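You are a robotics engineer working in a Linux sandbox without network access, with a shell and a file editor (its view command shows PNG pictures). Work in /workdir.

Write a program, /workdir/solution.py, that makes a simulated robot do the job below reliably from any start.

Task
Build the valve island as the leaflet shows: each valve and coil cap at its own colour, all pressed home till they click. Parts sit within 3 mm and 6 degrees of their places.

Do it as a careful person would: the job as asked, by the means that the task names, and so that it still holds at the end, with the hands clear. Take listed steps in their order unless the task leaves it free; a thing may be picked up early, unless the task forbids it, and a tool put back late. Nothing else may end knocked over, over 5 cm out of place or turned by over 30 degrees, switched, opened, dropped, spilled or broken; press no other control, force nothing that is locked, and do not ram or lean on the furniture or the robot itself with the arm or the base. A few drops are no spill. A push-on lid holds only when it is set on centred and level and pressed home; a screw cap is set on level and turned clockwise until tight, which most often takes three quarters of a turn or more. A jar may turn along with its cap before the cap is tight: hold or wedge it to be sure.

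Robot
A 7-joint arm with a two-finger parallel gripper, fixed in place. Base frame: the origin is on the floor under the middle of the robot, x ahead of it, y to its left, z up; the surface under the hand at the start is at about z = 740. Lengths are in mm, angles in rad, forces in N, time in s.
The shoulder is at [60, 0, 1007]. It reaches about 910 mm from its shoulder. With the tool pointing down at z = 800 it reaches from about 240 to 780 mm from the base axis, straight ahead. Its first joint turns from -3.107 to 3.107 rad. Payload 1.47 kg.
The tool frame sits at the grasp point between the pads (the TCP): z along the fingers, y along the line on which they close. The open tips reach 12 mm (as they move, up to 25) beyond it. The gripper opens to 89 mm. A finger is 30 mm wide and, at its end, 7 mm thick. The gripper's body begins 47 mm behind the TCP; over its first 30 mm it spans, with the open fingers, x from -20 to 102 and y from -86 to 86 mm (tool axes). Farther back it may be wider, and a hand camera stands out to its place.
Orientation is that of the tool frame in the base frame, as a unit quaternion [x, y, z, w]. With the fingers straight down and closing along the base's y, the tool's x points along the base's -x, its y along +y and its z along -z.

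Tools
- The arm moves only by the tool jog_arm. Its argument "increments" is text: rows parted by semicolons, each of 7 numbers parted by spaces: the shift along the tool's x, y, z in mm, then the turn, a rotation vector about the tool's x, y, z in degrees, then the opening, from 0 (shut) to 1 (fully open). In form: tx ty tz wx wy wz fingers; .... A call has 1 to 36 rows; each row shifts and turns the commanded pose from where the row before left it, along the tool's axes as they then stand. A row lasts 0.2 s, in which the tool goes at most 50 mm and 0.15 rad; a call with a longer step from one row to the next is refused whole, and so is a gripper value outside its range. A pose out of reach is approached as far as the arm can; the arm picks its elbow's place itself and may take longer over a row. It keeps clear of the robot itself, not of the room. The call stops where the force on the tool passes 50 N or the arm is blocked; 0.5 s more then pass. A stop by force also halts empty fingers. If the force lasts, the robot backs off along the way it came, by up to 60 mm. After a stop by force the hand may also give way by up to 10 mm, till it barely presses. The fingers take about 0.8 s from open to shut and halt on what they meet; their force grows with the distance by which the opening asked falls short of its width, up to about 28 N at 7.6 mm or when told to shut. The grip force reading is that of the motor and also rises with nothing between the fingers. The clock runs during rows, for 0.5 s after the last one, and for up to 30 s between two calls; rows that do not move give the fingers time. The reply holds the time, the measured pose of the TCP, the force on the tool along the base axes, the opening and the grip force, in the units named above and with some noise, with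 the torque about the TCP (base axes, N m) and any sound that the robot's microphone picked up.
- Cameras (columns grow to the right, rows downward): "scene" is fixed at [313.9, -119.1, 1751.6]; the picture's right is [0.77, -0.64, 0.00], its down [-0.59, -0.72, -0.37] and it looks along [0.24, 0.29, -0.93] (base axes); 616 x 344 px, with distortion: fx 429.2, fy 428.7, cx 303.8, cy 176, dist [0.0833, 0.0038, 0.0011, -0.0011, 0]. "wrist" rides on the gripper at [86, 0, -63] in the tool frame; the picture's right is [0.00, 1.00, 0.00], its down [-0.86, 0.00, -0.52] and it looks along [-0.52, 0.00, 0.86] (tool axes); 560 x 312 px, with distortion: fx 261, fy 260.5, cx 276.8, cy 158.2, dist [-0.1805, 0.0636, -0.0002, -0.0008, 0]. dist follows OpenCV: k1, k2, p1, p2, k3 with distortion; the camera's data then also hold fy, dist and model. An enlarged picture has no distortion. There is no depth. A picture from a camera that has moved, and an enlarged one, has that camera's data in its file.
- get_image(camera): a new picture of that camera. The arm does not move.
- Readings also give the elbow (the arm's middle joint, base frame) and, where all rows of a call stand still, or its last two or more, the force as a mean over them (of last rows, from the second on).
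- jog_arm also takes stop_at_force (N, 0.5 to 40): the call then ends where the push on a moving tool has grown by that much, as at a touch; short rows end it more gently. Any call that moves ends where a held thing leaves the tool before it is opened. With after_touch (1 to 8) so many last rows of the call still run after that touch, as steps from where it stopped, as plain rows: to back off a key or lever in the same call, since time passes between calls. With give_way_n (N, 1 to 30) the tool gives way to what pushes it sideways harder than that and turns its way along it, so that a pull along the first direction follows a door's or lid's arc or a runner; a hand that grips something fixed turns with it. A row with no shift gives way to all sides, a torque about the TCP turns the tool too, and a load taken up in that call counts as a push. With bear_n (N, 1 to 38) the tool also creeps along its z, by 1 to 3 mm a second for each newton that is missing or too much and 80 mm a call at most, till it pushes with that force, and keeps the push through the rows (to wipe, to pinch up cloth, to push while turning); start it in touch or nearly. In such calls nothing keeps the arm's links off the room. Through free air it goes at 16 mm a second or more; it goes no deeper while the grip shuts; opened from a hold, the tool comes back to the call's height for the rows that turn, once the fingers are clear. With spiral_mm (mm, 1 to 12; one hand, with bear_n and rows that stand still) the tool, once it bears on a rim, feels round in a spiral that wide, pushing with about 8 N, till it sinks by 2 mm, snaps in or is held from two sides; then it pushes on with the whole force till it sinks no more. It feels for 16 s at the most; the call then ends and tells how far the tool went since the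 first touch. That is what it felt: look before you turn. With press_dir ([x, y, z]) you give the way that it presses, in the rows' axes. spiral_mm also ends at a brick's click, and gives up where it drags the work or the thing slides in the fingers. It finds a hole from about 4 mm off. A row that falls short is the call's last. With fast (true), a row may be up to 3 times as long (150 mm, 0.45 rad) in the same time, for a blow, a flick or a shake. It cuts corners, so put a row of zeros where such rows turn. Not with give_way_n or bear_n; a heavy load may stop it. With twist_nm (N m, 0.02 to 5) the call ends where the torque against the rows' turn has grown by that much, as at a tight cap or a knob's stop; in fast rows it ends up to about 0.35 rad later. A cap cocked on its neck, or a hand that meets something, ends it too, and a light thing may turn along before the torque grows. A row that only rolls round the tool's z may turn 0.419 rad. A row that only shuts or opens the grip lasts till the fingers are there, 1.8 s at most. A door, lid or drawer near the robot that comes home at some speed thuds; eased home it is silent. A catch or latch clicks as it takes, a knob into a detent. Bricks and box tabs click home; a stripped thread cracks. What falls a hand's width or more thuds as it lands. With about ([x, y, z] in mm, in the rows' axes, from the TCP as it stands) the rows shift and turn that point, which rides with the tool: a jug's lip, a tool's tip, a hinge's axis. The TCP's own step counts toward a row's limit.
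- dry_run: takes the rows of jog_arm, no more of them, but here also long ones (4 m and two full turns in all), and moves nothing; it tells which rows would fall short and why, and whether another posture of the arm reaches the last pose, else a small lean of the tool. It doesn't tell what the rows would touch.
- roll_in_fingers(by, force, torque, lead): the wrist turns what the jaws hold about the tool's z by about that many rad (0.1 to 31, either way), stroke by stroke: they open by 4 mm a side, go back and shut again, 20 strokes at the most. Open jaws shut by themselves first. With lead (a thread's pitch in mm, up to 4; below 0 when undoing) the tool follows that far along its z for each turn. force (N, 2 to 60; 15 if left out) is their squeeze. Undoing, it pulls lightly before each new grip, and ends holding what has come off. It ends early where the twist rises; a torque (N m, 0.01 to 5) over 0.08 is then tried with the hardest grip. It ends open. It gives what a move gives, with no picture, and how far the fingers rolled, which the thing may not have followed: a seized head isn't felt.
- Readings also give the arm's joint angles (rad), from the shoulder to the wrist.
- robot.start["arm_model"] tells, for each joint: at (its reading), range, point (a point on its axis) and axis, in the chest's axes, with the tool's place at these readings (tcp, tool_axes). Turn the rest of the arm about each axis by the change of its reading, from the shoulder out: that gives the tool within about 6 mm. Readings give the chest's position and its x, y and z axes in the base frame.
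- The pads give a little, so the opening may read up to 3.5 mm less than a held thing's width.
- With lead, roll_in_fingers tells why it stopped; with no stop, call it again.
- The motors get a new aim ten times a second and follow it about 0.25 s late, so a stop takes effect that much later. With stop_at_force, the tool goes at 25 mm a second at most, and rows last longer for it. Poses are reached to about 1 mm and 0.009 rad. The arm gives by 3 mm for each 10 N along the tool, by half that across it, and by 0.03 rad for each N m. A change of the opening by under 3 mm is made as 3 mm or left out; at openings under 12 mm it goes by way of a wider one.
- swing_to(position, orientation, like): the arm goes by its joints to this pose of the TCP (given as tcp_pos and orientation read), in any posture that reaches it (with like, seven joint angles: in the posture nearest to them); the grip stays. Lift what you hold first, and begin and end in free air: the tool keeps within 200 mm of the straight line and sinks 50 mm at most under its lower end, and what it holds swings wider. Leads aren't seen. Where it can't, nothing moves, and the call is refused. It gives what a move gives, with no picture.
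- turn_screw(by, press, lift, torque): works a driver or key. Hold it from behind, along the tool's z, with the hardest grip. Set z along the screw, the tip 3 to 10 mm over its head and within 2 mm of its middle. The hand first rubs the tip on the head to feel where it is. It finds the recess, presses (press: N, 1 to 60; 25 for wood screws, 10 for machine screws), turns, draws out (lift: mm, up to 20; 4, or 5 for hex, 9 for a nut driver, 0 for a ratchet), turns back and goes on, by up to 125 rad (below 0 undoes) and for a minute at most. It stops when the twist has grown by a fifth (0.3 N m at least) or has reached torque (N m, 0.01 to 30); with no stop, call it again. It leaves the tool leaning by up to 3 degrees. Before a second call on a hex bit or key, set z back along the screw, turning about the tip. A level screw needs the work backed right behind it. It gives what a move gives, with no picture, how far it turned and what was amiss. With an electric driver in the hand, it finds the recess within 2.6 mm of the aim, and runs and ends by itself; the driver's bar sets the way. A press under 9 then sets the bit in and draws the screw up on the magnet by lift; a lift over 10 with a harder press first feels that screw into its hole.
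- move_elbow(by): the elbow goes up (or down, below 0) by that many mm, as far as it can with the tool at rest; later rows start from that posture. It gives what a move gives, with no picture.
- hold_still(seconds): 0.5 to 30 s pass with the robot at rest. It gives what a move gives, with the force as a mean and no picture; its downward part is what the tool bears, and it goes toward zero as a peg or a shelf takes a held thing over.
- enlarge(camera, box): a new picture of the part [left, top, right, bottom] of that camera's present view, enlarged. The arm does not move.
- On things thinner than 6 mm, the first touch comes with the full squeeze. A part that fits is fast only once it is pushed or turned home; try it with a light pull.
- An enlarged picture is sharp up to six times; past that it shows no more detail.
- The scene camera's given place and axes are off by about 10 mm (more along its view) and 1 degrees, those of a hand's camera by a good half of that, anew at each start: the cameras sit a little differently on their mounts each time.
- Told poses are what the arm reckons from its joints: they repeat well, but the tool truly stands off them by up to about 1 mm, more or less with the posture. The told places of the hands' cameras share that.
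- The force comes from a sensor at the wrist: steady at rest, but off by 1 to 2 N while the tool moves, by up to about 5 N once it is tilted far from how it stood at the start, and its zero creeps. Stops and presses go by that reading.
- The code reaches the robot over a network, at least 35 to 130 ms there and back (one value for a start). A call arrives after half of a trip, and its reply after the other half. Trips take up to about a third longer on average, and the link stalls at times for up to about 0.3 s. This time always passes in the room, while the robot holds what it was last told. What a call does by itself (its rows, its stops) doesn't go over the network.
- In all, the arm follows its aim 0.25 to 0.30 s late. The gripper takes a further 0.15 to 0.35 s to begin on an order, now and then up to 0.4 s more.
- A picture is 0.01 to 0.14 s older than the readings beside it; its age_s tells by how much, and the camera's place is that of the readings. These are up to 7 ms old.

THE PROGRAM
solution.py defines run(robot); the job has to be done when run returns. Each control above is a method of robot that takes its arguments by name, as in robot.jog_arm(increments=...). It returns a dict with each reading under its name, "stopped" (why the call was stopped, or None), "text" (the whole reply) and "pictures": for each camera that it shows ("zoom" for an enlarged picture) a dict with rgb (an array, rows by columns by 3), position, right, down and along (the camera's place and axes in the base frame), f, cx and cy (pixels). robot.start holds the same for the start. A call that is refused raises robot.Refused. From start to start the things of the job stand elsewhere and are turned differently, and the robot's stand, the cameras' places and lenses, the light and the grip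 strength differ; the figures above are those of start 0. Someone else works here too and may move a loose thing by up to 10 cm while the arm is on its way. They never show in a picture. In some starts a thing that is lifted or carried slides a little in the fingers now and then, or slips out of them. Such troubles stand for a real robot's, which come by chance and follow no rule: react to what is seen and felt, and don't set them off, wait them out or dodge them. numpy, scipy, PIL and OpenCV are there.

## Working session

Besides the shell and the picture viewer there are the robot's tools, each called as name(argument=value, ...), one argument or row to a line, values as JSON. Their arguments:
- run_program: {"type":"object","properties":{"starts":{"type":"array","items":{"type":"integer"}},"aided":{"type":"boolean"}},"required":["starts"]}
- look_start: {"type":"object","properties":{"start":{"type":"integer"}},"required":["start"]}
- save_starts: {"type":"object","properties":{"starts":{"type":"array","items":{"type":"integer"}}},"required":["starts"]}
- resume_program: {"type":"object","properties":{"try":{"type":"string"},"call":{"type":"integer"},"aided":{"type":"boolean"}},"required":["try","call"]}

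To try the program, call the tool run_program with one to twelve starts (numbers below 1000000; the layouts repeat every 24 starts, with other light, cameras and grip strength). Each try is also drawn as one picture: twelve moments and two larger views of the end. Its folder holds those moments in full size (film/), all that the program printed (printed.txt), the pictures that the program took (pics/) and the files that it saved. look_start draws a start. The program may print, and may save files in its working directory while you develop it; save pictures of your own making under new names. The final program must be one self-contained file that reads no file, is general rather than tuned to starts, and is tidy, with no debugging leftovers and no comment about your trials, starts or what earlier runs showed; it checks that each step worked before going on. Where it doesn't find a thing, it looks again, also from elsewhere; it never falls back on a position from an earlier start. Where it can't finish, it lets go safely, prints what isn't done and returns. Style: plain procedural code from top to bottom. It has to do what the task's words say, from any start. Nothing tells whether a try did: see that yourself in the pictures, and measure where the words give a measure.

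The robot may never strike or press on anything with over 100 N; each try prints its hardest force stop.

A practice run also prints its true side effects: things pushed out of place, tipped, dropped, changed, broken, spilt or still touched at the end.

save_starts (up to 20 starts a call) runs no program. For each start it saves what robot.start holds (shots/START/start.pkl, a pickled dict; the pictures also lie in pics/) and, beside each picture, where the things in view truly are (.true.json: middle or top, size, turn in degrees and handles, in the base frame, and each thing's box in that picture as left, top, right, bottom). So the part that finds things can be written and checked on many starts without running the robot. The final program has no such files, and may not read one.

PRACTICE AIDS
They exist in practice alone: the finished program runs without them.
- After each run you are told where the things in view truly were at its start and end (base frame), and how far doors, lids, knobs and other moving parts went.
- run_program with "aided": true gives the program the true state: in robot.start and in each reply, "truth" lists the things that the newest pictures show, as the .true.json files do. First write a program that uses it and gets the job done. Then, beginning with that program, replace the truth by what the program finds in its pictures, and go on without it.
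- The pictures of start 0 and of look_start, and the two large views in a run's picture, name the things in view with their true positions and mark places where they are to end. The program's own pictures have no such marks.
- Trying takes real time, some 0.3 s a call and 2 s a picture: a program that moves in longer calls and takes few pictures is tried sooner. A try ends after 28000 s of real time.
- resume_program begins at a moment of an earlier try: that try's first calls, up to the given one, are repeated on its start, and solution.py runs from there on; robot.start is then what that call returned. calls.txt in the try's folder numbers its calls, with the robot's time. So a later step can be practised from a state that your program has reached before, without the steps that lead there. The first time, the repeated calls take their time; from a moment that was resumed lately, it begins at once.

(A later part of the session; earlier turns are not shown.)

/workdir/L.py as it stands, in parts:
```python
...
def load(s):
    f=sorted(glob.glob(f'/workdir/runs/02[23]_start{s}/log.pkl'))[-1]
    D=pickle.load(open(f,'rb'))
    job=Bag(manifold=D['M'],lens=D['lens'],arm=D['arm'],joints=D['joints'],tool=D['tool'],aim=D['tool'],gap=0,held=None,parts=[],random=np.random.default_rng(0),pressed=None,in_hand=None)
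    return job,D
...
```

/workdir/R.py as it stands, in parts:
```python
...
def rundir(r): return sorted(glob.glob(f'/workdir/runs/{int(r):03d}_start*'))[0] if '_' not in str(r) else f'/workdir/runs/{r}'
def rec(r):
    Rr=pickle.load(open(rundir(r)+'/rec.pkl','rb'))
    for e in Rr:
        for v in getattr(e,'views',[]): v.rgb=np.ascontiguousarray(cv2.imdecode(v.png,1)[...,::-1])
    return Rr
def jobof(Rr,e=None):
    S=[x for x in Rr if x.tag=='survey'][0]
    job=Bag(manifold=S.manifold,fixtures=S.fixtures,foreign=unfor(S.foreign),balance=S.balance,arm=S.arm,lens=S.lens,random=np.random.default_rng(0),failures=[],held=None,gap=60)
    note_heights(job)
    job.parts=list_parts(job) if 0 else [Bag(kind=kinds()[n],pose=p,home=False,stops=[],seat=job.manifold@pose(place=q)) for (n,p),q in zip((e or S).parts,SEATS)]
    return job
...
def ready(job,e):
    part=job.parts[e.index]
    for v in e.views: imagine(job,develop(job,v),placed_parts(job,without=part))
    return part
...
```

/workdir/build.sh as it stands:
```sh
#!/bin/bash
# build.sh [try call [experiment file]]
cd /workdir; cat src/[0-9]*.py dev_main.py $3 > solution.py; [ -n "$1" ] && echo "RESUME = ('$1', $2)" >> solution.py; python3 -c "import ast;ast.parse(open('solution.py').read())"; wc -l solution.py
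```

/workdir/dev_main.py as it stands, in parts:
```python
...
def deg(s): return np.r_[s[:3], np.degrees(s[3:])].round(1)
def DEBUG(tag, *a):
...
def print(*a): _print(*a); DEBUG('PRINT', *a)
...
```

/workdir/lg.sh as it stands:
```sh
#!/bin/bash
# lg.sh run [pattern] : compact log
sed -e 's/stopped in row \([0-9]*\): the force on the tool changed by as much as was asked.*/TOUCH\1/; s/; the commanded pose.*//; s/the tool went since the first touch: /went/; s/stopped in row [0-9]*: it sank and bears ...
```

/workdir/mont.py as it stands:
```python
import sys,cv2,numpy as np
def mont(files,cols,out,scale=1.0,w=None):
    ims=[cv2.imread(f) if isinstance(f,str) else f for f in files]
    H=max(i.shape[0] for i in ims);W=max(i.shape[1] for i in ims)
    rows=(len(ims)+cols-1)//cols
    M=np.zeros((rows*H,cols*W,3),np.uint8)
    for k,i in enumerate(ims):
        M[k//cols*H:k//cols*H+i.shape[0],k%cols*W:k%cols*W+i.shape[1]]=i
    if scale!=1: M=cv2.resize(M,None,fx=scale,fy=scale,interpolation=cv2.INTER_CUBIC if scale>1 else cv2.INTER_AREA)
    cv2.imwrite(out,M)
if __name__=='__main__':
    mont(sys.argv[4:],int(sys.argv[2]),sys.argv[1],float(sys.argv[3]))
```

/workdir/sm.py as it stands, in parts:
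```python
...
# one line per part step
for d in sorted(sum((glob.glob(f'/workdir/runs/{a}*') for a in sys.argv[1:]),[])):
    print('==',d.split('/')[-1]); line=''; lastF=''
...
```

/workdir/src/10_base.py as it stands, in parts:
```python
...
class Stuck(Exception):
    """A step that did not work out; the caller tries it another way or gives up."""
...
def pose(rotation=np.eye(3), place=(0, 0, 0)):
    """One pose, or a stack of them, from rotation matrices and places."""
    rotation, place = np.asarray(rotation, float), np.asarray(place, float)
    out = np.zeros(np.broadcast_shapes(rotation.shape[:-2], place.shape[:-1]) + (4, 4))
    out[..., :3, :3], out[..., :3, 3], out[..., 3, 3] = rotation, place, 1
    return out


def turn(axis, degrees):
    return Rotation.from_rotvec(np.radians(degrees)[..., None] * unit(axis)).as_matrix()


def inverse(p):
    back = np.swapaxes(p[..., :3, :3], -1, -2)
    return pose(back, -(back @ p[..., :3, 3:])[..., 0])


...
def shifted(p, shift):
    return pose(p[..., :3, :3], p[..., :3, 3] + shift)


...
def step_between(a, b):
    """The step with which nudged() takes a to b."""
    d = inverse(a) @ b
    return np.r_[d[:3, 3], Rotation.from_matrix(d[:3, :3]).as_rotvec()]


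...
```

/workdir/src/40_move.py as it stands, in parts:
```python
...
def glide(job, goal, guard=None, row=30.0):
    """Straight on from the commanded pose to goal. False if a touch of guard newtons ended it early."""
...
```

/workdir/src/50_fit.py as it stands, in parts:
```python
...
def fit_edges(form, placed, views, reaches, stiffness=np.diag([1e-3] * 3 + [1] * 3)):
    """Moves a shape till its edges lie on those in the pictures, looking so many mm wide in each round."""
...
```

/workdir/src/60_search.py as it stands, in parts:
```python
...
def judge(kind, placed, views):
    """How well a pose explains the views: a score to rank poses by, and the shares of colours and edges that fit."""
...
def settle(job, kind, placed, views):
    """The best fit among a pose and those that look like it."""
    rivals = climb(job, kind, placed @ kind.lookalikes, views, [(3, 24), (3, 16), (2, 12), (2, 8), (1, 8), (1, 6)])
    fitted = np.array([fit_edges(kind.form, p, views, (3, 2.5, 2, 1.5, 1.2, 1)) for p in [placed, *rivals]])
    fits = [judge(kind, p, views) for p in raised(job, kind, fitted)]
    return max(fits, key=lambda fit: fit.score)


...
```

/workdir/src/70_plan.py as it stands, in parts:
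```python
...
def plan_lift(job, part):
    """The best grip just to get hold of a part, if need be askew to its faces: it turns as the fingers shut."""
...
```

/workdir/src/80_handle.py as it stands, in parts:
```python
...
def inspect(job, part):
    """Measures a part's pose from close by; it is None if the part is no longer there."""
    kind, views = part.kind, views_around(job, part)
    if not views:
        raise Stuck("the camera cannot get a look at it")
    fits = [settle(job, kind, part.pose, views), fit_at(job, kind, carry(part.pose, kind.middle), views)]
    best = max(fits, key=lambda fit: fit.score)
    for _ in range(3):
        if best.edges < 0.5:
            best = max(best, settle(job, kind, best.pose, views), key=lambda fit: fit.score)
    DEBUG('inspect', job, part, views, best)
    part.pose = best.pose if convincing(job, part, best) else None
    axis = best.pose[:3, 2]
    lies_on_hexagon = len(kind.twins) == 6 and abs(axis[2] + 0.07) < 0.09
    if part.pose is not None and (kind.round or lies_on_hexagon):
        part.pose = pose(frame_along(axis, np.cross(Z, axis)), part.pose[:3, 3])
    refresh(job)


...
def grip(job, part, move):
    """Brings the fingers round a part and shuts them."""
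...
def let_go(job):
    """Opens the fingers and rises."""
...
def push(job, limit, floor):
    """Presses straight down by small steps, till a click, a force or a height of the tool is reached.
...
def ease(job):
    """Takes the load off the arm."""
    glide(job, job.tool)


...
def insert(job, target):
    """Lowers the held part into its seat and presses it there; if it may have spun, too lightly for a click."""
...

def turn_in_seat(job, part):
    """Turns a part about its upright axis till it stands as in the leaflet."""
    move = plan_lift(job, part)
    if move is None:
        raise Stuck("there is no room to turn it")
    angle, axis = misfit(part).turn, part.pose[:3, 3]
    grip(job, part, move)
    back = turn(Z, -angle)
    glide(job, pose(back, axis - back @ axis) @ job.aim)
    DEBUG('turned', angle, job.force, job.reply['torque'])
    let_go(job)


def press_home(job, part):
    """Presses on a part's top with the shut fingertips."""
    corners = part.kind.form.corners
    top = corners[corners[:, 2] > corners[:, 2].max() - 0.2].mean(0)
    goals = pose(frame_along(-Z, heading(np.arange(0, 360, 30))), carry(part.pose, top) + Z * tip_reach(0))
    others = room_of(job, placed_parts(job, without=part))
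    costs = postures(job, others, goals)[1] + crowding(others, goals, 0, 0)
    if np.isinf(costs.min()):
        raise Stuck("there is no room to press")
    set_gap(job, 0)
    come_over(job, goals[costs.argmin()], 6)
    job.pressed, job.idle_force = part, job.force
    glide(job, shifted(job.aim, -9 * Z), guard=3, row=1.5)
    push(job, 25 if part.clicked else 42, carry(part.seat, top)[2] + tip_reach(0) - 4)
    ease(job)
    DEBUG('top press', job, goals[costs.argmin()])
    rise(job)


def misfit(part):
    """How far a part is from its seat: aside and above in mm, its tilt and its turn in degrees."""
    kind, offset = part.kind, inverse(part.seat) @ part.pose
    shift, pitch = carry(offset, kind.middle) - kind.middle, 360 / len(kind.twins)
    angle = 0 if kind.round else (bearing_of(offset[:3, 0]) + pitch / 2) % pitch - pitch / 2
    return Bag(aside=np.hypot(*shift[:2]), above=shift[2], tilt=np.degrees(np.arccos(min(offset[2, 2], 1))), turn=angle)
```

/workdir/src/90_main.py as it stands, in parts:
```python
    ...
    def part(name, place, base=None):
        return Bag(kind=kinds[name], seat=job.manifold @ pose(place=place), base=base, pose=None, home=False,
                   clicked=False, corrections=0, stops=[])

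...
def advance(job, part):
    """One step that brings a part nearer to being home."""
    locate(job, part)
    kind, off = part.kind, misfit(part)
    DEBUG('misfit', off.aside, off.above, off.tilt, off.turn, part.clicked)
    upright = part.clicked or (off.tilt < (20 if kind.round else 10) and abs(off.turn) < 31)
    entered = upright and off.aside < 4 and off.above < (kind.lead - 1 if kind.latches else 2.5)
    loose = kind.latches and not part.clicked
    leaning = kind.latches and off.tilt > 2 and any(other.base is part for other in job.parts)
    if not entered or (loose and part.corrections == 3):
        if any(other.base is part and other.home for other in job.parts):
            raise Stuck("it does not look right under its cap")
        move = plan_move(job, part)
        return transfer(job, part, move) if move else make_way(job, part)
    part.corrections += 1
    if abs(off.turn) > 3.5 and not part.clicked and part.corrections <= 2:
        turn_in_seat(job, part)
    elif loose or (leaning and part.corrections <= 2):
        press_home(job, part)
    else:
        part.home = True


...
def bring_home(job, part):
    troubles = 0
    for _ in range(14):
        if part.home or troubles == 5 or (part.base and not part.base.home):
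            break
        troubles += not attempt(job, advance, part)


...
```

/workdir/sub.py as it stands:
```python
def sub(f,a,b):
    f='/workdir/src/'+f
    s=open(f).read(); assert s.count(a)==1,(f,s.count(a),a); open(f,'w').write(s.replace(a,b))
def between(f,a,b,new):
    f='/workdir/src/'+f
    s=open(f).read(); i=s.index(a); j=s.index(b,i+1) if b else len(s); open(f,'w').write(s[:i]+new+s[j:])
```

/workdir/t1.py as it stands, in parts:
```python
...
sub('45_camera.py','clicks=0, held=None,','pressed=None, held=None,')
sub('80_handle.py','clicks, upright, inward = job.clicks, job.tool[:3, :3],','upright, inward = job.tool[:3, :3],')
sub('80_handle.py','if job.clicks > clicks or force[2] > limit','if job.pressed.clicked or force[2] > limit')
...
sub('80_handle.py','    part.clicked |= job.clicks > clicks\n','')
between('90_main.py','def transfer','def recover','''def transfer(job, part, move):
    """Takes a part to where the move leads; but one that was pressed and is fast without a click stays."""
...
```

View /workdir/v/b118.png

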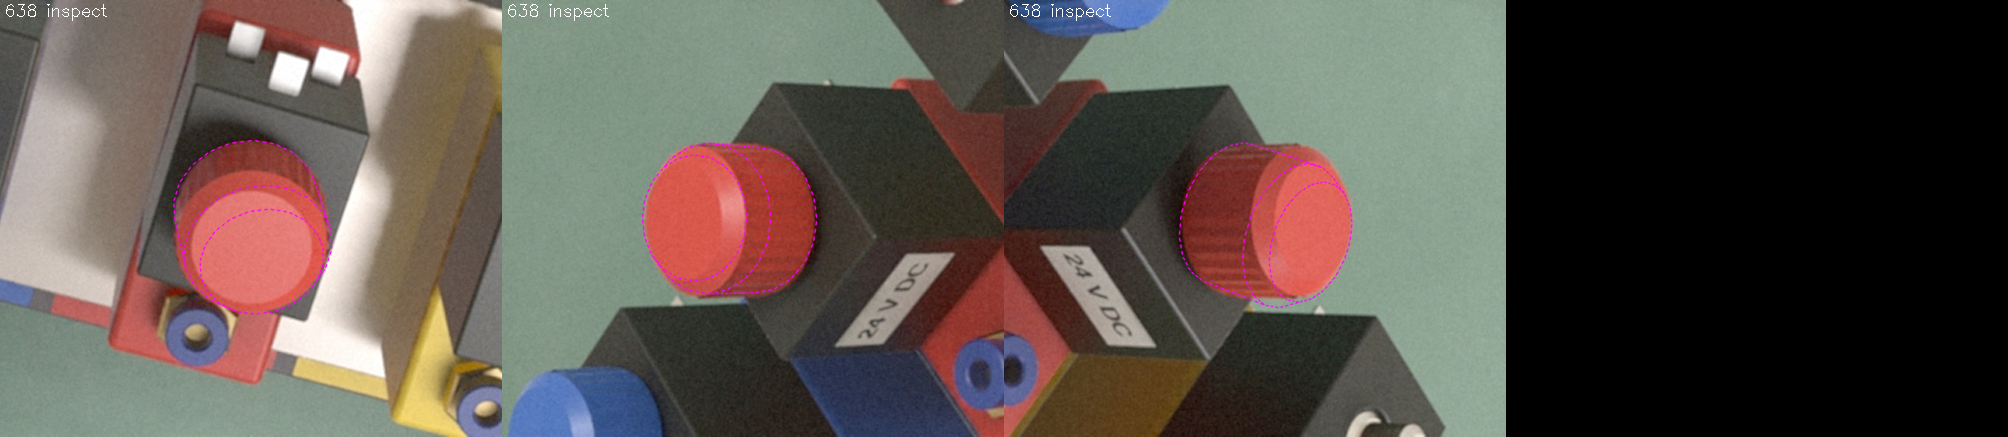

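View /workdir/v/a.png

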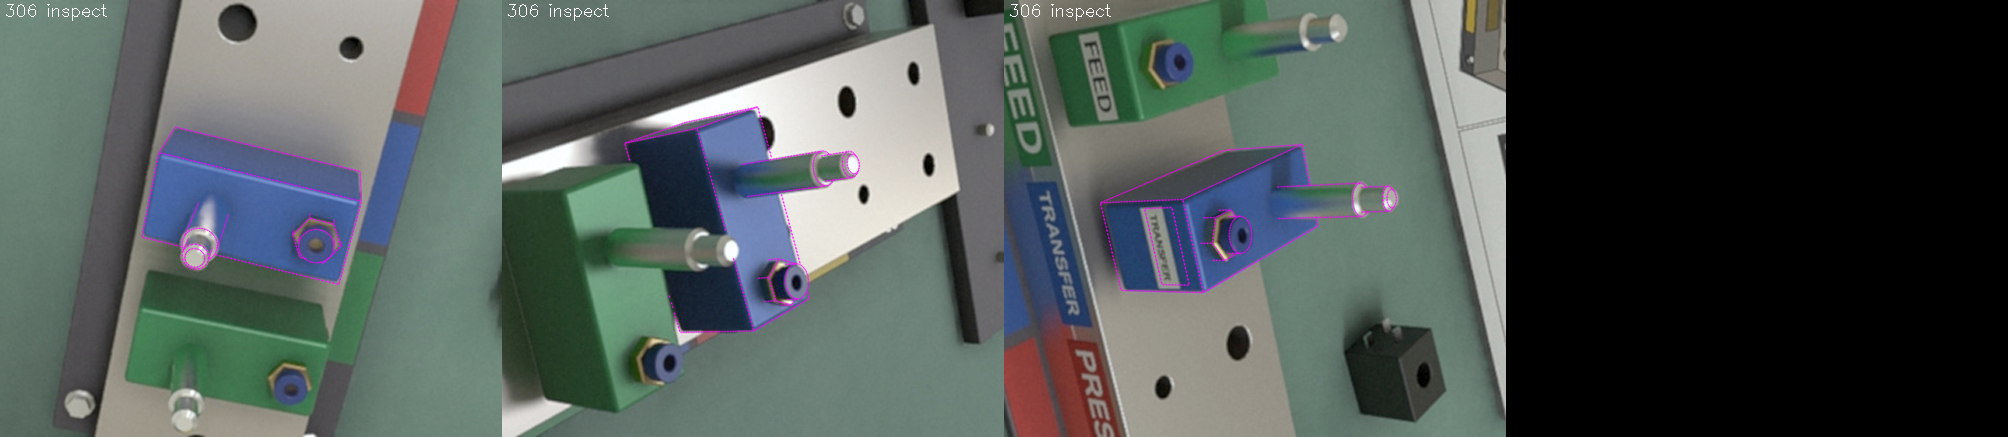

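```bash
cd /workdir && ./lg.sh 036_start125 | awk -F'[][]' '$2>=646 && $2<=662' | cut -c1-150; ./lg.sh 036_start126 | awk -F'[][]' '($2>=828 && $2<=852) || ($2>=906 && $2<=917) || ($2>=1079 && $2<=1108) || ($2>=1143 && $2<=1188)' | grep -v "push:" | cut -c1-150; echo; python3 sm.py 02 03 | grep -oE "\|[0-9]+ ...val [^|]*TOP[^|]*" | cut -c1-80
```

```text
[646] inspect: silencer n3 c0.97 e0.59 
[646] misfit: 73.6 -41.5 94.1 21.6 False
[646] move: silencer cost 9.4 axis [ 1. 0. -0.] lean 4/4 w15.0 open 22.0 way 5 at [ 76. -100. -24.]
[650] glance: silencer n1 c0.98 e0.61 near 0.61 far 0.60 moved [-0.2 -0. -0.1 0. 0. -0. ]
[654] grip: gap 16.8 for 15.0 slack [ 0.3 -0. 0. 0. -0.1 0. ] F[-0.3, -0.2, 0.2]
[655] [-0.4, -0.1, -0.2] heard: thud ; stopped in row 4: the held thing left the tool
[655] PRINT: silencer: the hand met something, or lost what it held
[662] inspect: silencer n3 c0.97 e0.60 
[662] misfit: 52.3 -41.6 94.5 27.9 False
[662] move: silencer cost 5.9 axis [ 1. -0. 0.] lean 49/45 w13.4 open 22.0 way 0 at [ 99. -52. -24.]
[828] inspect: silencer n3 c0.95 e0.55 
[828] misfit: 254.8 -40.8 94.2 10.3 False
[828] move: silencer cost 6.8 axis [0.6 0.8 0. ] lean 36/60 w12.9 open 20.0 way 0 at [363. 100. -23.]
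[835] glance: silencer n1 c0.98 e0.59 near 0.59 far 0.62 moved [ 0.3 0.3 0.2 0.1 -0.1 0.1]
[839] grip: gap 12.0 for 12.9 slack [ 0.2 0. 0. -0. 0.1 -0. ] F[0.0, -0.2, 0.5]
[840] [-0.1, 0.0, 0.6] stopped in row 2: the held thing left the tool
[840] PRINT: silencer: the hand met something, or lost what it held
[848] inspect: silencer n3 c0.95 e0.54 
[848] misfit: 254.0 -41.5 94.7 2.6 False
[848] move: silencer cost 14.3 axis [ 0.6 0.8 -0. ] lean 11/11 w16.0 open 24.0 way 5 at [361. 98. -24.]
[852] glance: silencer n1 c0.00 e0.11 near 0.11 far 0.11 moved [-0. -0. -0. 0. 0. -0.]
[852] PRINT: silencer: the part is not where it was
[906] inspect: silencer n3 c0.97 e0.56 
[906] misfit: 231.8 -41.5 94.2 30.0 False
[906] move: silencer cost 5.8 axis [1. 0. 0.] lean 49/45 w13.4 open 22.0 way 0 at [ 109. -214. -24.]
[911] glance: silencer n1 c0.97 e0.50 near 0.50 far 0.54 moved [-0.1 0.3 -0. 0. 0. -0. ]
[915] grip: gap 12.4 for 13.4 slack [-0.1 0. 0.1 -0. 0.1 0. ] F[-0.1, -0.2, 0.5]
[917] reply: swing_to [-0.4, 0.4, 0.3] heard: thud ; stopped: the held thing left the tool
[917] PRINT: silencer: a swing was stopped: the held thing left the tool
[1079] inspect: elbow n3 c0.89 e0.51 
[1079] misfit: 203.7 -40.2 96.3 132.3 False
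[1079] move: elbow cost 2.3 axis [-0. -0. 1.] lean 9/None w37.0 open 46.0 way 0 at [ -16. -170. -22.]
[1084] glance: elbow n1 c0.91 e0.45 near 0.45 far 0.55 moved [-0.3 -0. -0.2 -0. -0. 0.1]
[1088] grip: gap 36.8 for 37.0 slack [ 0.5 -0. 0.3 -0. -0. -0. ] F[-0.4, -0.1, 0.8]
[1092] [-0.3, 0.1, 0.3] stopped in row 5: the held thing left the tool
[1101] inspect: elbow n3 c0.75 e0.38 
[1101] misfit: 257.3 -23.5 110.5 -175.6 False
[1101] move: elbow cost 12.8 axis [ 0. -0. 1.] lean 47/62 w37.0 open 52.0 way 14 at [ 21. -238. -1.]
[1108] glance: elbow n1 c0.21 e0.20 near 0.20 far 0.21 moved [-0. 0. -0. -0. 0. 0.]
[1108] PRINT: elbow: the part is not where it was
[1143] inspect: elbow n3 c0.83 e0.41 
[1143] misfit: 201.8 -39.8 90.4 176.2 False
[1143] move: elbow cost 4.1 axis [1. 0. 0.] lean 30/60 w16.1 open 24.0 way 0 at [ -2. -154. -23.]
[1144] no way: [0.17, -0.47, 0.01, 2.94, -1.18, 1.08, -2.79] [1.6, 0.42, -1.89, 2.76, 0.88, 0.11, 2.9]
[1144] PRINT: elbow: no free way leads there
[1151] inspect: elbow n3 c0.85 e0.43 
[1151] misfit: 202.0 -39.9 90.9 176.4 False
[1151] move: elbow cost 6.0 axis [-1. -0. 0.] lean 31/60 w13.8 open 22.0 way 0 at [ -2. -154. -23.]
[1155] glance: elbow n1 c0.87 e0.49 near 0.49 far 0.59 moved [-0. 0.2 0. 0.1 0. -0. ]
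[1159] grip: gap 13.9 for 13.8 slack [ 0.9 0. -0.3 0. 0.1 0. ] F[0.1, 0.1, 0.3]
[1160] refused: [-0.5 -0.2 -0.1 2.8 -1. 0.2 1.2] [-0.3 0.2 -0. 2.2 -2.3 0.4 -0.6]
[1169] glance: elbow n1 c0.67 e0.49 near 0.49 far 0.50 moved [ 0. -0. 0. 0. -0. 0.]
[1171] lowered: [1. 1.1 9.7] F[0.0, 0.0, 0.4] gap 13.7 TOUCH4
[1179] pressed: [-10.3 -9.3 -2.9] F[3.2, 9.4, 16.0] gap 13.9 
[1188] inspect: elbow n3 c0.88 e0.52 
[1188] misfit: 13.2 1.8 36.7 -14.7 False
[1188] move: elbow cost 3.1 axis [0. 1. 0.] lean 28/15 w28.3 open 52.0 way 0 at [-115. -2. 5.]
Traceback (most recent call last):
  File "/workdir/sm.py", line 5, in <module>
    for l in open(d+'/log.txt'):
             ~~~~^^^^^^^^^^^^^^
FileNotFoundError: [Errno 2] No such file or directory: '/workdir/runs/020_start1/log.txt'
```

```bash
cd /workdir && cat L.py | head -30; cat survey_test.py | head -40
```

```text
import glob,pickle,time,sys
from mont import mont
def DEBUG(*a): print(*a)
for f in sorted(glob.glob('/workdir/src/[0-9]*.py')): exec(compile(open(f).read(),f,'exec'))
def draw_solids(im,view,placed,solids,col=(255,0,255),s=1):
    for b in solids:
        h=cv2.convexHull((((project(view,carry(placed,b.corners))+.5)*s-.5)*16).astype(np.int32))
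        cv2.polylines(im,[h],True,col,1,cv2.LINE_AA,4)
    return im
def load(s):
    f=sorted(glob.glob(f'/workdir/runs/02[23]_start{s}/log.pkl'))[-1]
    D=pickle.load(open(f,'rb'))
    job=Bag(manifold=D['M'],lens=D['lens'],arm=D['arm'],joints=D['joints'],tool=D['tool'],aim=D['tool'],gap=0,held=None,parts=[],random=np.random.default_rng(0),pressed=None,in_hand=None)
    return job,D
def up(im):  # map array (x,y) -> picture
    return np.ascontiguousarray(np.swapaxes(im,0,1)[::-1])
def paint0(view, near, solids, placed):
    to_part = inverse(placed) @ view.pose
    h,w=near.shape
    u,v=np.meshgrid(np.arange(w),np.arange(h)); rays=np.stack([(u-view.centre[0])/view.f,(v-view.centre[1])/view.f,np.ones_like(u)]).reshape(3,-1).astype(np.float32)
    for b in solids:
        hgt=b.planes[:,:3]@to_part[:3,3]+b.planes[:,3]
        s=(-(b.planes[:,:3]@to_part[:3,:3])/hgt[:,None]).astype(np.float32)@rays
        e=s[hgt>0].min(0); l=s[hgt<0].max(0,initial=0)
        np.maximum(near,(e*(e>l)).reshape(h,w),out=near)
def prep0(v):
    v.edges=edge_field(v); v.nearness=np.zeros(v.rgb.shape[:2],np.float32)
    if hasattr(v,'tool'):
        g=round(v.gap/4)*4; paint0(v,v.nearness,hand_shape(g,g).fingers,v.tool)
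    return v
from L import *
import L; L.DEBUG=lambda *a:B.append(round(float(a[1]),2))
K=make_kinds()
for s in map(int,sys.argv[1:]):
    job,D=load(s); t0=time.time(); B=[]
    V=D['tiles']; job.balance=colour_balance(job,V)
    for v in V: develop(job,v)
    map_table(job,V)
    job.parts=[Bag(kind=K[n],pose=None) for n in ORDER]
    find_missing(job,V,search_points(job))
    out=[]; ims=[]; line=f'{s}: {B}'
    for p in job.parts:
        k=p.kind; n=k.name
        if p.pose is None: line+=f' {n} MISSING;'; continue
        f=p.fit; r=versus(k,p.pose,D['truth']); c=carry(p.pose,k.middle)
        if r.e>4 or abs(r.dt)>(25 if 'cap' in n else 12) or abs(r.dy)>12: line+=f' [{n} e{r.e:.0f} tilt {r.tilt:.0f}/{r.t["tilt"]} dy{r.dy:.0f} c{f.colours:.2f} e{f.edges:.2f}]'
        out.append(Bag(name=n,pose=f.pose,colours=f.colours,edges=f.edges,score=f.score,truth=r.t,e=r.e,dt=r.dt,dy=r.dy))
        ims+=[draw(k.form,f.pose,v,80,scale=160/(2.2*k.form.radius*v.f/np.linalg.norm(v.pose[:3,3]-c))) for v in (f.views*2)[:2]]
    print(line,f'{time.time()-t0:.0f}s',flush=True)
    mont(ims,10,f'v/s{s}.png')
    pickle.dump(dict(parts=out,fixtures=job.fixtures,foreign=job.foreign,balance=job.balance,ground=job.ground,standing=job.standing),open(f'fits/{s}.pkl','wb'))
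```

```bash
cd /workdir && cat > slips2.py <<'EOF'
import glob,re,collections
tot=collections.Counter(); lost=collections.Counter(); per=collections.defaultdict(list)
for f in sorted(glob.glob('runs/0[23]*/log.txt')):
    if int(f[5:8])<27: continue
    key=None; n=0; L=[]
    for l in open(f):
        m=re.match(r'\[(\d+) \d+s\] move: (.*) cost (\S+) axis .* lean (\d+)/(\S+) w(\S+)',l)
        if m: name=m[2].split()[-1]; w=float(m[6]); lean=int(m[4]); key=None; pend=(name,round(w))
        m=re.match(r'\[(\d+) \d+s\] grip: gap (\S+) for (\S+)',l)
        if m and 'pend' in dir() and pend:
            key=pend if pend[0]!='silencer' else ('silencer',round(float(m[2]))); pend=None; tot[key]+=1; n+=1
        if 'reply' in l and 'left the tool' in l and key: lost[key]+=1; L.append(f'{n}{key[0][:3]}'); key=None
    if n>10: print(f[5:].split('/')[0].replace('_start',':'),n,' '.join(L),end=' | ')
print()
for k in sorted(tot): print(k,lost[k],'/',tot[k],end='; ')
EOF
python3 slips2.py; echo; python3 sm.py 027 028 029 03 2>/dev/null | grep -oE "\|[0-9]+ ...val [^|]*TOP[^|]*" | cut -c1-80
```

```text
029:0 25 4val | 029:11 21  | 029:12 25  | 029:4 23  | 031:26 30 10coi 23sil | 031:27 22  | 031:29 22 8coi 17sil | 031:30 23 1cap 19sil | 031:39 18  | 032:49 20  | 032:55 19  | 032:56 23  | 032:57 20  | 032:58 22  | 032:61 21  | 033:50 25 1val 6val 8val 22sil | 033:62 25  | 033:63 18  | 033:64 23  | 033:65 22 15sil | 033:66 19  | 033:67 22  | 033:68 28 9coi 23elb 24elb | 035:68 11 1coi | 036:117 20  | 036:118 20 2val 7coi | 036:119 24  | 036:120 18  | 036:123 19  | 036:124 19  | 036:125 19 17sil 18sil 19sil | 036:126 29 11coi 21sil 22sil 26elb | 
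('cap', 14) 0 / 1; ('cap', 19) 1 / 142; ('coil', 24) 5 / 116; ('coil', 26) 1 / 9; ('coil', 28) 0 / 23; ('coil', 34) 0 / 1; ('elbow', 13) 0 / 3; ('elbow', 14) 0 / 5; ('elbow', 16) 1 / 22; ('elbow', 17) 0 / 6; ('elbow', 20) 0 / 7; ('elbow', 28) 0 / 22; ('elbow', 29) 0 / 1; ('elbow', 31) 0 / 6; ('elbow', 37) 2 / 35; ('silencer', 0) 0 / 1; ('silencer', 8) 0 / 1; ('silencer', 12) 7 / 59; ('silencer', 13) 1 / 15; ('silencer', 14) 0 / 1; ('silencer', 17) 2 / 30; ('silencer', 36) 0 / 20; ('valve', 24) 0 / 2; ('valve', 28) 0 / 18; ('valve', 54) 5 / 164; 
```

```bash
cd /workdir && sed -i "s#for d in sorted(sum((glob.glob(f'/workdir/runs/{a}\*') for a in sys.argv\[1:\]),\[\])):#for d in sorted(x[:-8] for a in sys.argv[1:] for x in glob.glob(f'/workdir/runs/{a}*/log.txt')):#" sm.py; python3 sm.py 027 028 029 03 | grep -oE "\|[0-9]+ ...val [^|]*TOP[^|]*" | cut -c1-80; echo; for d in runs/03[1-6]*/log.txt runs/029*/log.txt; do grep -A1 -E "inspect: .* (valve|cap)" $d | awk -v d=$d '/inspect/{n=$3" "$4} /misfit/{ if ($3<4 && $4<9 && $4>-9 && ((n~/valve/ && ($5>2 || $4>1.2)) || (n~/cap/ && ($5>5 || $7=="False")))) print substr(d,6,12), n, $0}'; done | cut -c1-90
```

```text
Traceback (most recent call last):
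  File "/workdir/sm.py", line 11, in <module>
    line+=f' |{n} {"".join(x[:3] for x in w[1].split())} {w[3]}'+('' if w[5]=='0' else '*')
                                          ~^^^
TypeError: 'NoneType' object is not subscriptable
```

```bash
cd /workdir && python3 sm.py 029 031 032 033 036 | grep -oE "\|[0-9]+ ...val [^|]*TOP[^|]*" | cut -c1-80; python3 - <<'EOF'
import glob,re
for f in sorted(glob.glob('runs/03[1-6]*/log.txt')+glob.glob('runs/029*/log.txt')):
    for l in open(f):
        m=re.match(r'\[(\d+) \d+s\] inspect: (.*) n\d(.*)',l)
        if m: n=m[2]; c=m[1]; rest=m[3]
        m=re.match(r'.*misfit: (\S+) (\S+) (\S+) (\S+) (\S+)',l)
        if m:
            a,h,t,tu=map(float,m.groups()[:4])
            if a<4 and abs(h)<9 and (('valve' in n and (t>2 or h>1.2)) or ('cap' in n and (t>5 or m[5]=='False'))): print(f[5:].split('/')[0].replace('_start',':'),c,n,a,h,t,m[5],re.findall(r'tilt \S+',rest))
EOF
```

```text
|72 greval 36/60 ! 25N TOP44N 
|147 redval 45/45 FAR ! 25N TOP42N 
|179 redval 45/45 felt ! 19N TOP0N TOP0N 
|209 redval 45/45 ! 1N TOP0N TOP0N 
|163 redval 57/30 41N ! TOP29N 
|121 greval 31/60 FAR ! 20N TOP27N 
|179 bluval 29/60 28N TOP43N TOP42N TOP44N 
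029:11 105 green valve 0.6 0.6 2.6 True ['tilt 3/1']
031:26 755 yellow cap 0.3 1.2 1.7 False ['tilt 2/0']
031:26 777 yellow cap 0.2 1.0 0.8 False ['tilt 1/0']
031:26 799 yellow cap 0.5 1.5 1.5 False ['tilt 2/0']
031:26 822 yellow cap 0.4 1.3 1.4 False ['tilt 1/0']
031:27 183 red valve 0.6 0.9 3.6 True ['tilt 4/4']
031:27 543 yellow cap 0.8 1.8 16.0 False ['tilt 16/0']
031:29 646 yellow cap 0.3 1.5 1.6 False ['tilt 2/0']
031:30 586 green cap 0.6 1.3 2.7 False ['tilt 3/0']
031:39 471 red cap 0.8 1.3 8.6 False ['tilt 9/0']
032:49 216 red valve 1.2 0.3 2.8 True ['tilt 3/3']
032:49 231 red valve 1.0 -0.2 2.8 True ['tilt 3/3']
032:49 548 green cap 0.4 1.2 2.0 False ['tilt 2/0']
032:55 509 blue cap 0.7 2.1 2.1 False ['tilt 2/0']
032:55 571 red cap 0.9 1.3 16.0 False ['tilt 16/0']
032:56 244 red valve 0.8 0.5 3.0 True ['tilt 3/3']
032:56 258 red valve 0.9 0.6 2.8 True ['tilt 3/3']
032:56 272 red valve 1.3 0.7 2.2 True ['tilt 2/2']
032:61 575 blue cap 0.7 1.4 0.4 False ['tilt 0/0']
032:61 674 yellow cap 0.3 1.5 12.2 False ['tilt 12/0']
033:50 198 red valve 1.7 1.1 3.7 False ['tilt 4/4']
033:50 666 blue cap 0.3 0.8 1.1 False ['tilt 1/0']
033:64 527 green cap 0.6 0.3 16.0 False ['tilt 16/0']
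036:118 638 red cap 1.4 1.4 15.2 True []
036:120 424 green cap 0.4 1.2 1.2 False []
036:123 408 green cap 0.9 0.9 13.8 False []
036:124 499 blue cap 0.5 1.1 0.3 False []
036:125 562 yellow cap 0.5 1.0 0.3 False []
036:126 153 green valve 1.0 0.8 2.5 True []
036:126 214 blue valve 1.0 4.5 5.2 False []
036:126 237 blue valve 1.3 1.8 5.4 False []
036:126 261 blue valve 1.4 2.5 4.6 False []
036:126 285 blue valve 1.3 2.4 5.1 False []
036:126 306 blue valve 1.5 3.0 5.2 True []
036:126 726 blue cap 0.3 5.0 19.7 False []
```

```bash
cd /workdir && cat > t70.py <<'EOF'
from R import *
for r,c in (('036_start118',638),('036_start123',408),('033_start64',527),('032_start61',674),('032_start55',571),('036_start126',726)):
    Rr=pickle.load(open(rundir(r)+'/rec.pkl','rb')); e=[x for x in Rr if x.call==c and x.tag=='inspect'][0]
    for v in e.views: v.rgb=np.ascontiguousarray(cv2.imdecode(v.png,1)[...,::-1])
    job=jobof(Rr,e); part=ready(job,e); k=part.kind
    out=[]
    for f in (judge(k,e.pose,e.views), settle(job,k,part.seat,e.views), judge(k,fit_edges(k.form,part.seat,e.views,(2,1.5,1.2,1)),e.views)):
        part.pose=f.pose; m=misfit(part); out.append(f's{f.score:.0f} e{f.edges:.2f} {m.aside:.1f} {m.above:.1f} {m.tilt:.1f}')
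    print(r,c,out); del Rr
EOF
python3 t70.py
```

```text
036_start118 638 ['s3664 e0.55 1.4 1.4 15.2', 's3944 e0.64 0.9 1.6 1.3', 's3828 e0.60 0.6 1.1 1.3']
036_start123 408 ['s3600 e0.53 0.9 0.9 13.8', 's3875 e0.62 0.7 1.2 1.8', 's3769 e0.59 0.3 0.7 1.1']
033_start64 527 ['s3474 e0.48 0.6 0.3 16.0', 's3655 e0.55 0.2 0.8 1.7', 's3646 e0.54 0.2 0.5 1.4']
032_start61 674 ['s3825 e0.59 0.3 1.5 12.2', 's4107 e0.70 0.4 1.6 0.2', 's4067 e0.67 0.4 1.4 1.1']
032_start55 571 ['s3535 e0.52 0.9 1.3 16.0', 's3675 e0.58 0.5 1.0 1.1', 's3638 e0.57 0.5 0.8 0.9']
036_start126 726 ['s3500 e0.50 0.3 5.0 19.7', 's3024 e0.40 1.0 4.1 76.3', 's2125 e0.27 0.3 0.3 1.3']
```

```bash
cd /workdir && cat > /tmp/ed.py <<'EOF'
import sys; sys.path.insert(0,'/workdir')
from sub import *
sub('80_handle.py','''    best = max(fits, key=lambda fit: fit.score)
    for _ in range(3):''','''    if np.linalg.norm(part.pose[:3, 3] - part.seat[:3, 3]) < 10:
        fits.append(settle(job, kind, part.seat, views))
    best = max(fits, key=lambda fit: fit.score)
    for _ in range(3):''')
between('80_handle.py','def turn_in_seat(job, part):','def press_home','''def grip_in_seat(job, part):
    """Grips a part that is in its seat, and tells how far off it sits."""
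    move, off = plan_lift(job, part), misfit(part)
    if move is None:
        raise Stuck("there is no room to grip it")
    grip(job, part, move)
    return off


def turn_in_seat(job, part):
    """Turns a part about its upright axis till it stands as in the leaflet."""
    axis, back = part.pose[:3, 3], turn(Z, -grip_in_seat(job, part).turn)
    glide(job, pose(back, axis - back @ axis) @ job.aim)
    DEBUG('turned', 0, job.force, job.reply['torque'])
    let_go(job)


def straighten(job, part):
    """Sets a part upright that is cocked in its seat, and presses it on."""
    above = grip_in_seat(job, part).above
    tool = part.seat @ inverse(job.in_hand)
    job.pressed, job.idle_force = part, job.force
    glide(job, shifted(tool, (above + 0.5) * Z))
    DEBUG('straightened', job.force, job.reply['torque'], step_between(job.aim, job.tool))
    push(job, 38, tool[2, 3] - 2.5)
    ease(job)
    let_go(job)


''')
sub('90_main.py','''    elif loose or (leaning''','''    elif loose and leaning and off.tilt > 3 and part.corrections != 2:
        straighten(job, part)
    elif loose or (leaning''')
EOF
python3 /tmp/ed.py
cat > e2.py <<'EOF'
def experiment(job):
    part = job.parts[1]; part.corrections = 0
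    bring_home(job, part); print(vars(misfit(part)), part.clicked)
EOF
python3 - <<'EOF'
import sys; sys.path.insert(0,'/workdir')
from R import *
Rr=pickle.load(open('/workdir/runs/036_start126/rec.pkl','rb'))
print([e.call for e in Rr if e.tag=='state' and 170<e.call<310])
e=[x for x in Rr if x.call==214 and x.tag=='inspect'][0]; S=[x for x in Rr if x.tag=='survey'][0]
for c in (214,237,261,285):
    e=[x for x in Rr if x.call==c and x.tag=='inspect'][0]
    print(deg(step_between(S.manifold@pose(place=(-22,0,0)),e.pose)) if 0 else np.round(step_between(S.manifold@pose(place=(-22,0,0)),e.pose)*[1,1,1,57.3,57.3,57.3],1))
EOF
```

```text
[173, 208, 231, 254, 278, 299, 306]
[-0.3 -0.1  4.5  0.5  5.2  2.6]
[-0.   0.   1.8 -3.7  3.9  0.4]
[-0.6  0.3  2.5 -4.5  1.2  0.1]
[-0.1  0.1  2.4 -5.1 -0.   0.1]
```

```bash
cd /workdir && ./build.sh 036_start126 208 e2.py
```

```text
2061 solution.py
```

resume_program(
  try="036_start126",
  call=208,
)

```text
start 126: the program ran to its end; ended at 359 s after 31 calls; force stops 0; side effects: none; picture: runs/037_start126/film.png
truly, at the start (base frame, mm): solenoid coil middle [423.0, -521.0, 762.0], turned -135.0 degrees; solenoid coil middle [340.0, -589.0, 762.0], turned -132.0 degrees; solenoid coil middle [563.0, -485.0, 753.0], turned -39.0 degrees; solenoid coil middle [416.0, -615.0, 762.0], turned -135.0 degrees; green coil cap middle [424.0, -431.0, 750.0], turned -16.0 degrees; blue valve middle [600.0, -149.0, 761.0], turned -136.0 degrees; blue coil cap middle [371.0, -506.0, 756.0], turned 165.0 degrees; red valve middle [801.0, -135.0, 752.0], turned 100.0 degrees; red coil cap middle [318.0, -537.0, 756.0], turned -135.0 degrees; yellow valve middle [639.0, -211.0, 785.0], turned 22.0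 degrees; yellow coil cap middle [350.0, -182.0, 747.0], turned 109.0 degrees; bronze silencer middle [471.0, -325.0, 747.0], turned -74.0 degrees; bronze silencer middle [358.0, -674.0, 747.0], turned 115.0 degrees; inlet elbow middle [493.0, -251.0, 749.0], turned 0.0 degrees; coil board middle [376.0, -525.0, 750.0], turned -135.0 degrees; stop tube middle [185.0, -610.0, 759.0], turned -135.0 degrees
truly, at the end (base frame, mm): solenoid coil middle [423.0, -521.0, 762.0], turned -135.0 degrees; solenoid coil middle [340.0, -589.0, 762.0], turned -132.0 degrees; solenoid coil middle [563.0, -485.0, 753.0], turned -39.0 degrees; solenoid coil middle [416.0, -615.0, 762.0], turned -135.0 degrees; green valve middle [582.0, -304.0, 799.0], turned -135.0 degrees; green coil cap middle [424.0, -431.0, 750.0], turned -16.0 degrees; blue valve middle [552.0, -335.0, 799.0], turned -135.0 degrees; blue coil cap middle [371.0, -506.0, 756.0], turned 165.0 degrees; red valve middle [801.0, -135.0, 752.0], turned 100.0 degrees; red coil cap middle [318.0, -537.0, 756.0], turned -135.0 degrees; yellow valve middle [639.0, -211.0, 785.0], turned 22.0 degrees; yellow coil cap middle [350.0, -182.0, 747.0], turned 109.0 degrees; bronze silencer middle [301.0, -282.0, 747.0], turned -45.0 degrees; bronze silencer middle [358.0, -674.0, 747.0], turned 115.0 degrees; inlet elbow middle [493.0, -251.0, 749.0], turned 0.0 degrees; valve board middle [681.0, -149.0, 750.0], turned -140.0 degrees
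{'aside': np.float64(0.5810929402008501), 'above': np.float64(-0.34512046241967553), 'tilt': np.float64(0.6589169274803669), 'turn': np.float64(0.14801896283640303)} True
```

```bash
cd /workdir && ./lg.sh 037_start126 | cut -c1-150; ./build.sh 036_start126 278 e2.py
```

```text
[214] inspect: blue valve n3 c0.88 e0.57 
[214] misfit: 1.0 4.1 4.5 1.4 False
[218] glance: blue valve n1 c0.84 e0.54 near 0.54 far 0.60 moved [-0.3 0.5 0.2 0.2 0.2 0.1]
[222] grip: gap 54.4 for 53.7 slack [-0.3 0. 0.6 0. -0. 0. ] F[-3.2, 1.0, 0.7]
[223] straightened: [-2.1 1.5 0.6] [-0.06, 0.01, 0.32] [ 0.9 -0.2 -0.6 -0. -0. -0. ]
[224] push: h 7.7 xy [ 551.8 -335.6] d [-1. -0.2 -4.1] F[0.5 1.6 5.6] T[0.14, 0.19, 0.26] rot [ 0. -0.1 0. ]
[225] push: h 7.7 xy [ 551.8 -335.6] d [-1.7 0.6 -7.6] F[-1.7 2.3 11. ] T[0.07, 0.15, 0.26] rot [-0.1 -0.2 -0.1]
[226] push: h 7.6 xy [ 551.8 -335.5] d [ -2.7 1.3 -11. ] F[-1.3 2. 14.6] T[0.1, 0.22, 0.19] rot [-0. -0.3 -0.3]
[227] push: h 7.6 xy [ 551.8 -335.6] d [ -3.7 2.2 -14.5] F[-1.8 2.6 20. ] T[0.09, 0.22, 0.08] rot [-0. -0.3 -0.1]
[228] push: h 7.3 xy [ 552. -335.5] d [ -4.9 2.9 -17.7] F[-1.6 2.1 23.1] T[0.07, 0.14, 0.0] rot [-0.1 -0. -0.1]
[229] push: h 5.9 xy [ 552. -335.6] d [ -5.9 3.8 -19.8] F[-0.5 1.5 24.3] T[0.04, 0.08, -0.07] rot [-0.4 -0.3 -0.3]
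[230] [0.8, 0.3, 18.3] heard: snap
[230] push: h -0.8 xy [ 551.6 -335.8] d [ -6.4 4.7 -16.6] F[ 4. -0.7 17.6] T[-0.35, -0.4, -0.34] rot [ 0. -0.1 -0.3]
[239] inspect: blue valve n3 c0.82 e0.49 
[239] misfit: 0.6 -0.3 0.7 0.1 True
[239] PRINT: {'aside': np.float64(0.5810929402008501), 'above': np.float64(-0.34512046241967553), 'tilt': np.float64(0.6589169274803669), 'turn': np.f
2061 solution.py
```

resume_program(
  try="036_start126",
  call=278,
)

```text
start 126: the program ran to its end; ended at 443 s after 30 calls; force stops 0; side effects: none; picture: runs/038_start126/film.png
truly, at the start (base frame, mm): solenoid coil middle [423.0, -521.0, 762.0], turned -135.0 degrees; solenoid coil middle [340.0, -589.0, 762.0], turned -132.0 degrees; solenoid coil middle [563.0, -485.0, 753.0], turned -39.0 degrees; solenoid coil middle [416.0, -615.0, 762.0], turned -135.0 degrees; green coil cap middle [424.0, -431.0, 750.0], turned -16.0 degrees; blue valve middle [600.0, -149.0, 761.0], turned -136.0 degrees; blue coil cap middle [371.0, -506.0, 756.0], turned 165.0 degrees; red valve middle [801.0, -135.0, 752.0], turned 100.0 degrees; red coil cap middle [318.0, -537.0, 756.0], turned -135.0 degrees; yellow valve middle [639.0, -211.0, 785.0], turned 22.0 degrees; yellow coil cap middle [350.0, -182.0, 747.0], turned 109.0 degrees; bronze silencer middle [471.0, -325.0, 747.0], turned -74.0 degrees; bronze silencer middle [358.0, -674.0, 747.0], turned 115.0 degrees; inlet elbow middle [493.0, -251.0, 749.0], turned 0.0 degrees; coil board middle [376.0, -525.0, 750.0], turned -135.0 degrees; stop tube middle [185.0, -610.0, 759.0], turned -135.0 degrees
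truly, at the end (base frame, mm): solenoid coil middle [423.0, -521.0, 762.0], turned -135.0 degrees; solenoid coil middle [340.0, -589.0, 762.0], turned -132.0 degrees; solenoid coil middle [563.0, -485.0, 753.0], turned -39.0 degrees; solenoid coil middle [416.0, -615.0, 762.0], turned -135.0 degrees; green valve middle [582.0, -304.0, 799.0], turned -135.0 degrees; green coil cap middle [424.0, -431.0, 750.0], turned -16.0 degrees; blue valve middle [551.0, -335.0, 799.0], turned -135.0 degrees; blue coil cap middle [371.0, -506.0, 756.0], turned 165.0 degrees; red valve middle [801.0, -135.0, 752.0], turned 100.0 degrees; red coil cap middle [318.0, -537.0, 756.0], turned -135.0 degrees; yellow valve middle [639.0, -211.0, 785.0], turned 22.0 degrees; yellow coil cap middle [350.0, -182.0, 747.0], turned 109.0 degrees; bronze silencer middle [301.0, -282.0, 747.0], turned -45.0 degrees; bronze silencer middle [358.0, -674.0, 747.0], turned 115.0 degrees; inlet elbow middle [493.0, -251.0, 749.0], turned 0.0 degrees; valve board middle [681.0, -149.0, 750.0], turned -140.0 degrees
{'aside': np.float64(0.621469001021022), 'above': np.float64(-0.01277069925507135), 'tilt': np.float64(0.2608773356386681), 'turn': np.float64(0.04179360885297001)} True
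```

```bash
cd /workdir && ./lg.sh 038_start126 | cut -c1-150
```

```text
[285] inspect: blue valve n3 c0.90 e0.51 
[285] misfit: 1.3 2.2 5.1 0.1 False
[289] glance: blue valve n1 c0.95 e0.55 near 0.55 far 0.57 moved [-0.6 0. -0.1 0.1 0.1 0.2]
[293] grip: gap 54.0 for 53.7 slack [ 0.1 -0. 0.4 -0. -0. -0. ] F[0.3, 0.3, -0.3]
[294] straightened: [0.1 1.1 1.9] [0.05, 0.08, -0.02] [-0.4 -0.2 -0.6 -0. -0. -0. ]
[295] push: h 6.0 xy [ 551.8 -335.9] d [-1.1 0.4 -4.2] F[0.1 1.3 5.5] T[-0.09, -0.08, -0.04] rot [-0.1 -0.1 -0. ]
[296] push: h 5.8 xy [ 551.7 -335.8] d [-1.7 0.9 -7.5] F[-1.7 2.5 12. ] T[0.01, 0.07, -0.04] rot [-0.2 -0.3 -0. ]
[297] push: h 5.7 xy [ 551.7 -335.6] d [ -2.7 1.6 -10.9] F[-1.9 2.3 15.4] T[-0.11, -0.03, -0.02] rot [-0.5 -0.5 -0. ]
[298] push: h 4.8 xy [ 552. -335.8] d [ -4.1 2.6 -13.5] F[-0.7 1.5 17.7] T[-0.08, 0.0, -0.03] rot [-0.2 -0.1 0. ]
[299] [0.3, 1.7, 19.2] heard: snap
[299] push: h 2.6 xy [ 551.9 -335.8] d [ -4.9 3.3 -14.8] F[ 0. 1.4 19.5] T[-0.25, -0.03, -0.03] rot [-0.2 -0.1 0. ]
[308] inspect: blue valve n3 c0.88 e0.56 
[308] misfit: 0.6 -0.0 0.3 0.0 True
[308] PRINT: {'aside': np.float64(0.621469001021022), 'above': np.float64(-0.01277069925507135), 'tilt': np.float64(0.2608773356386681), 'turn': np.fl
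```

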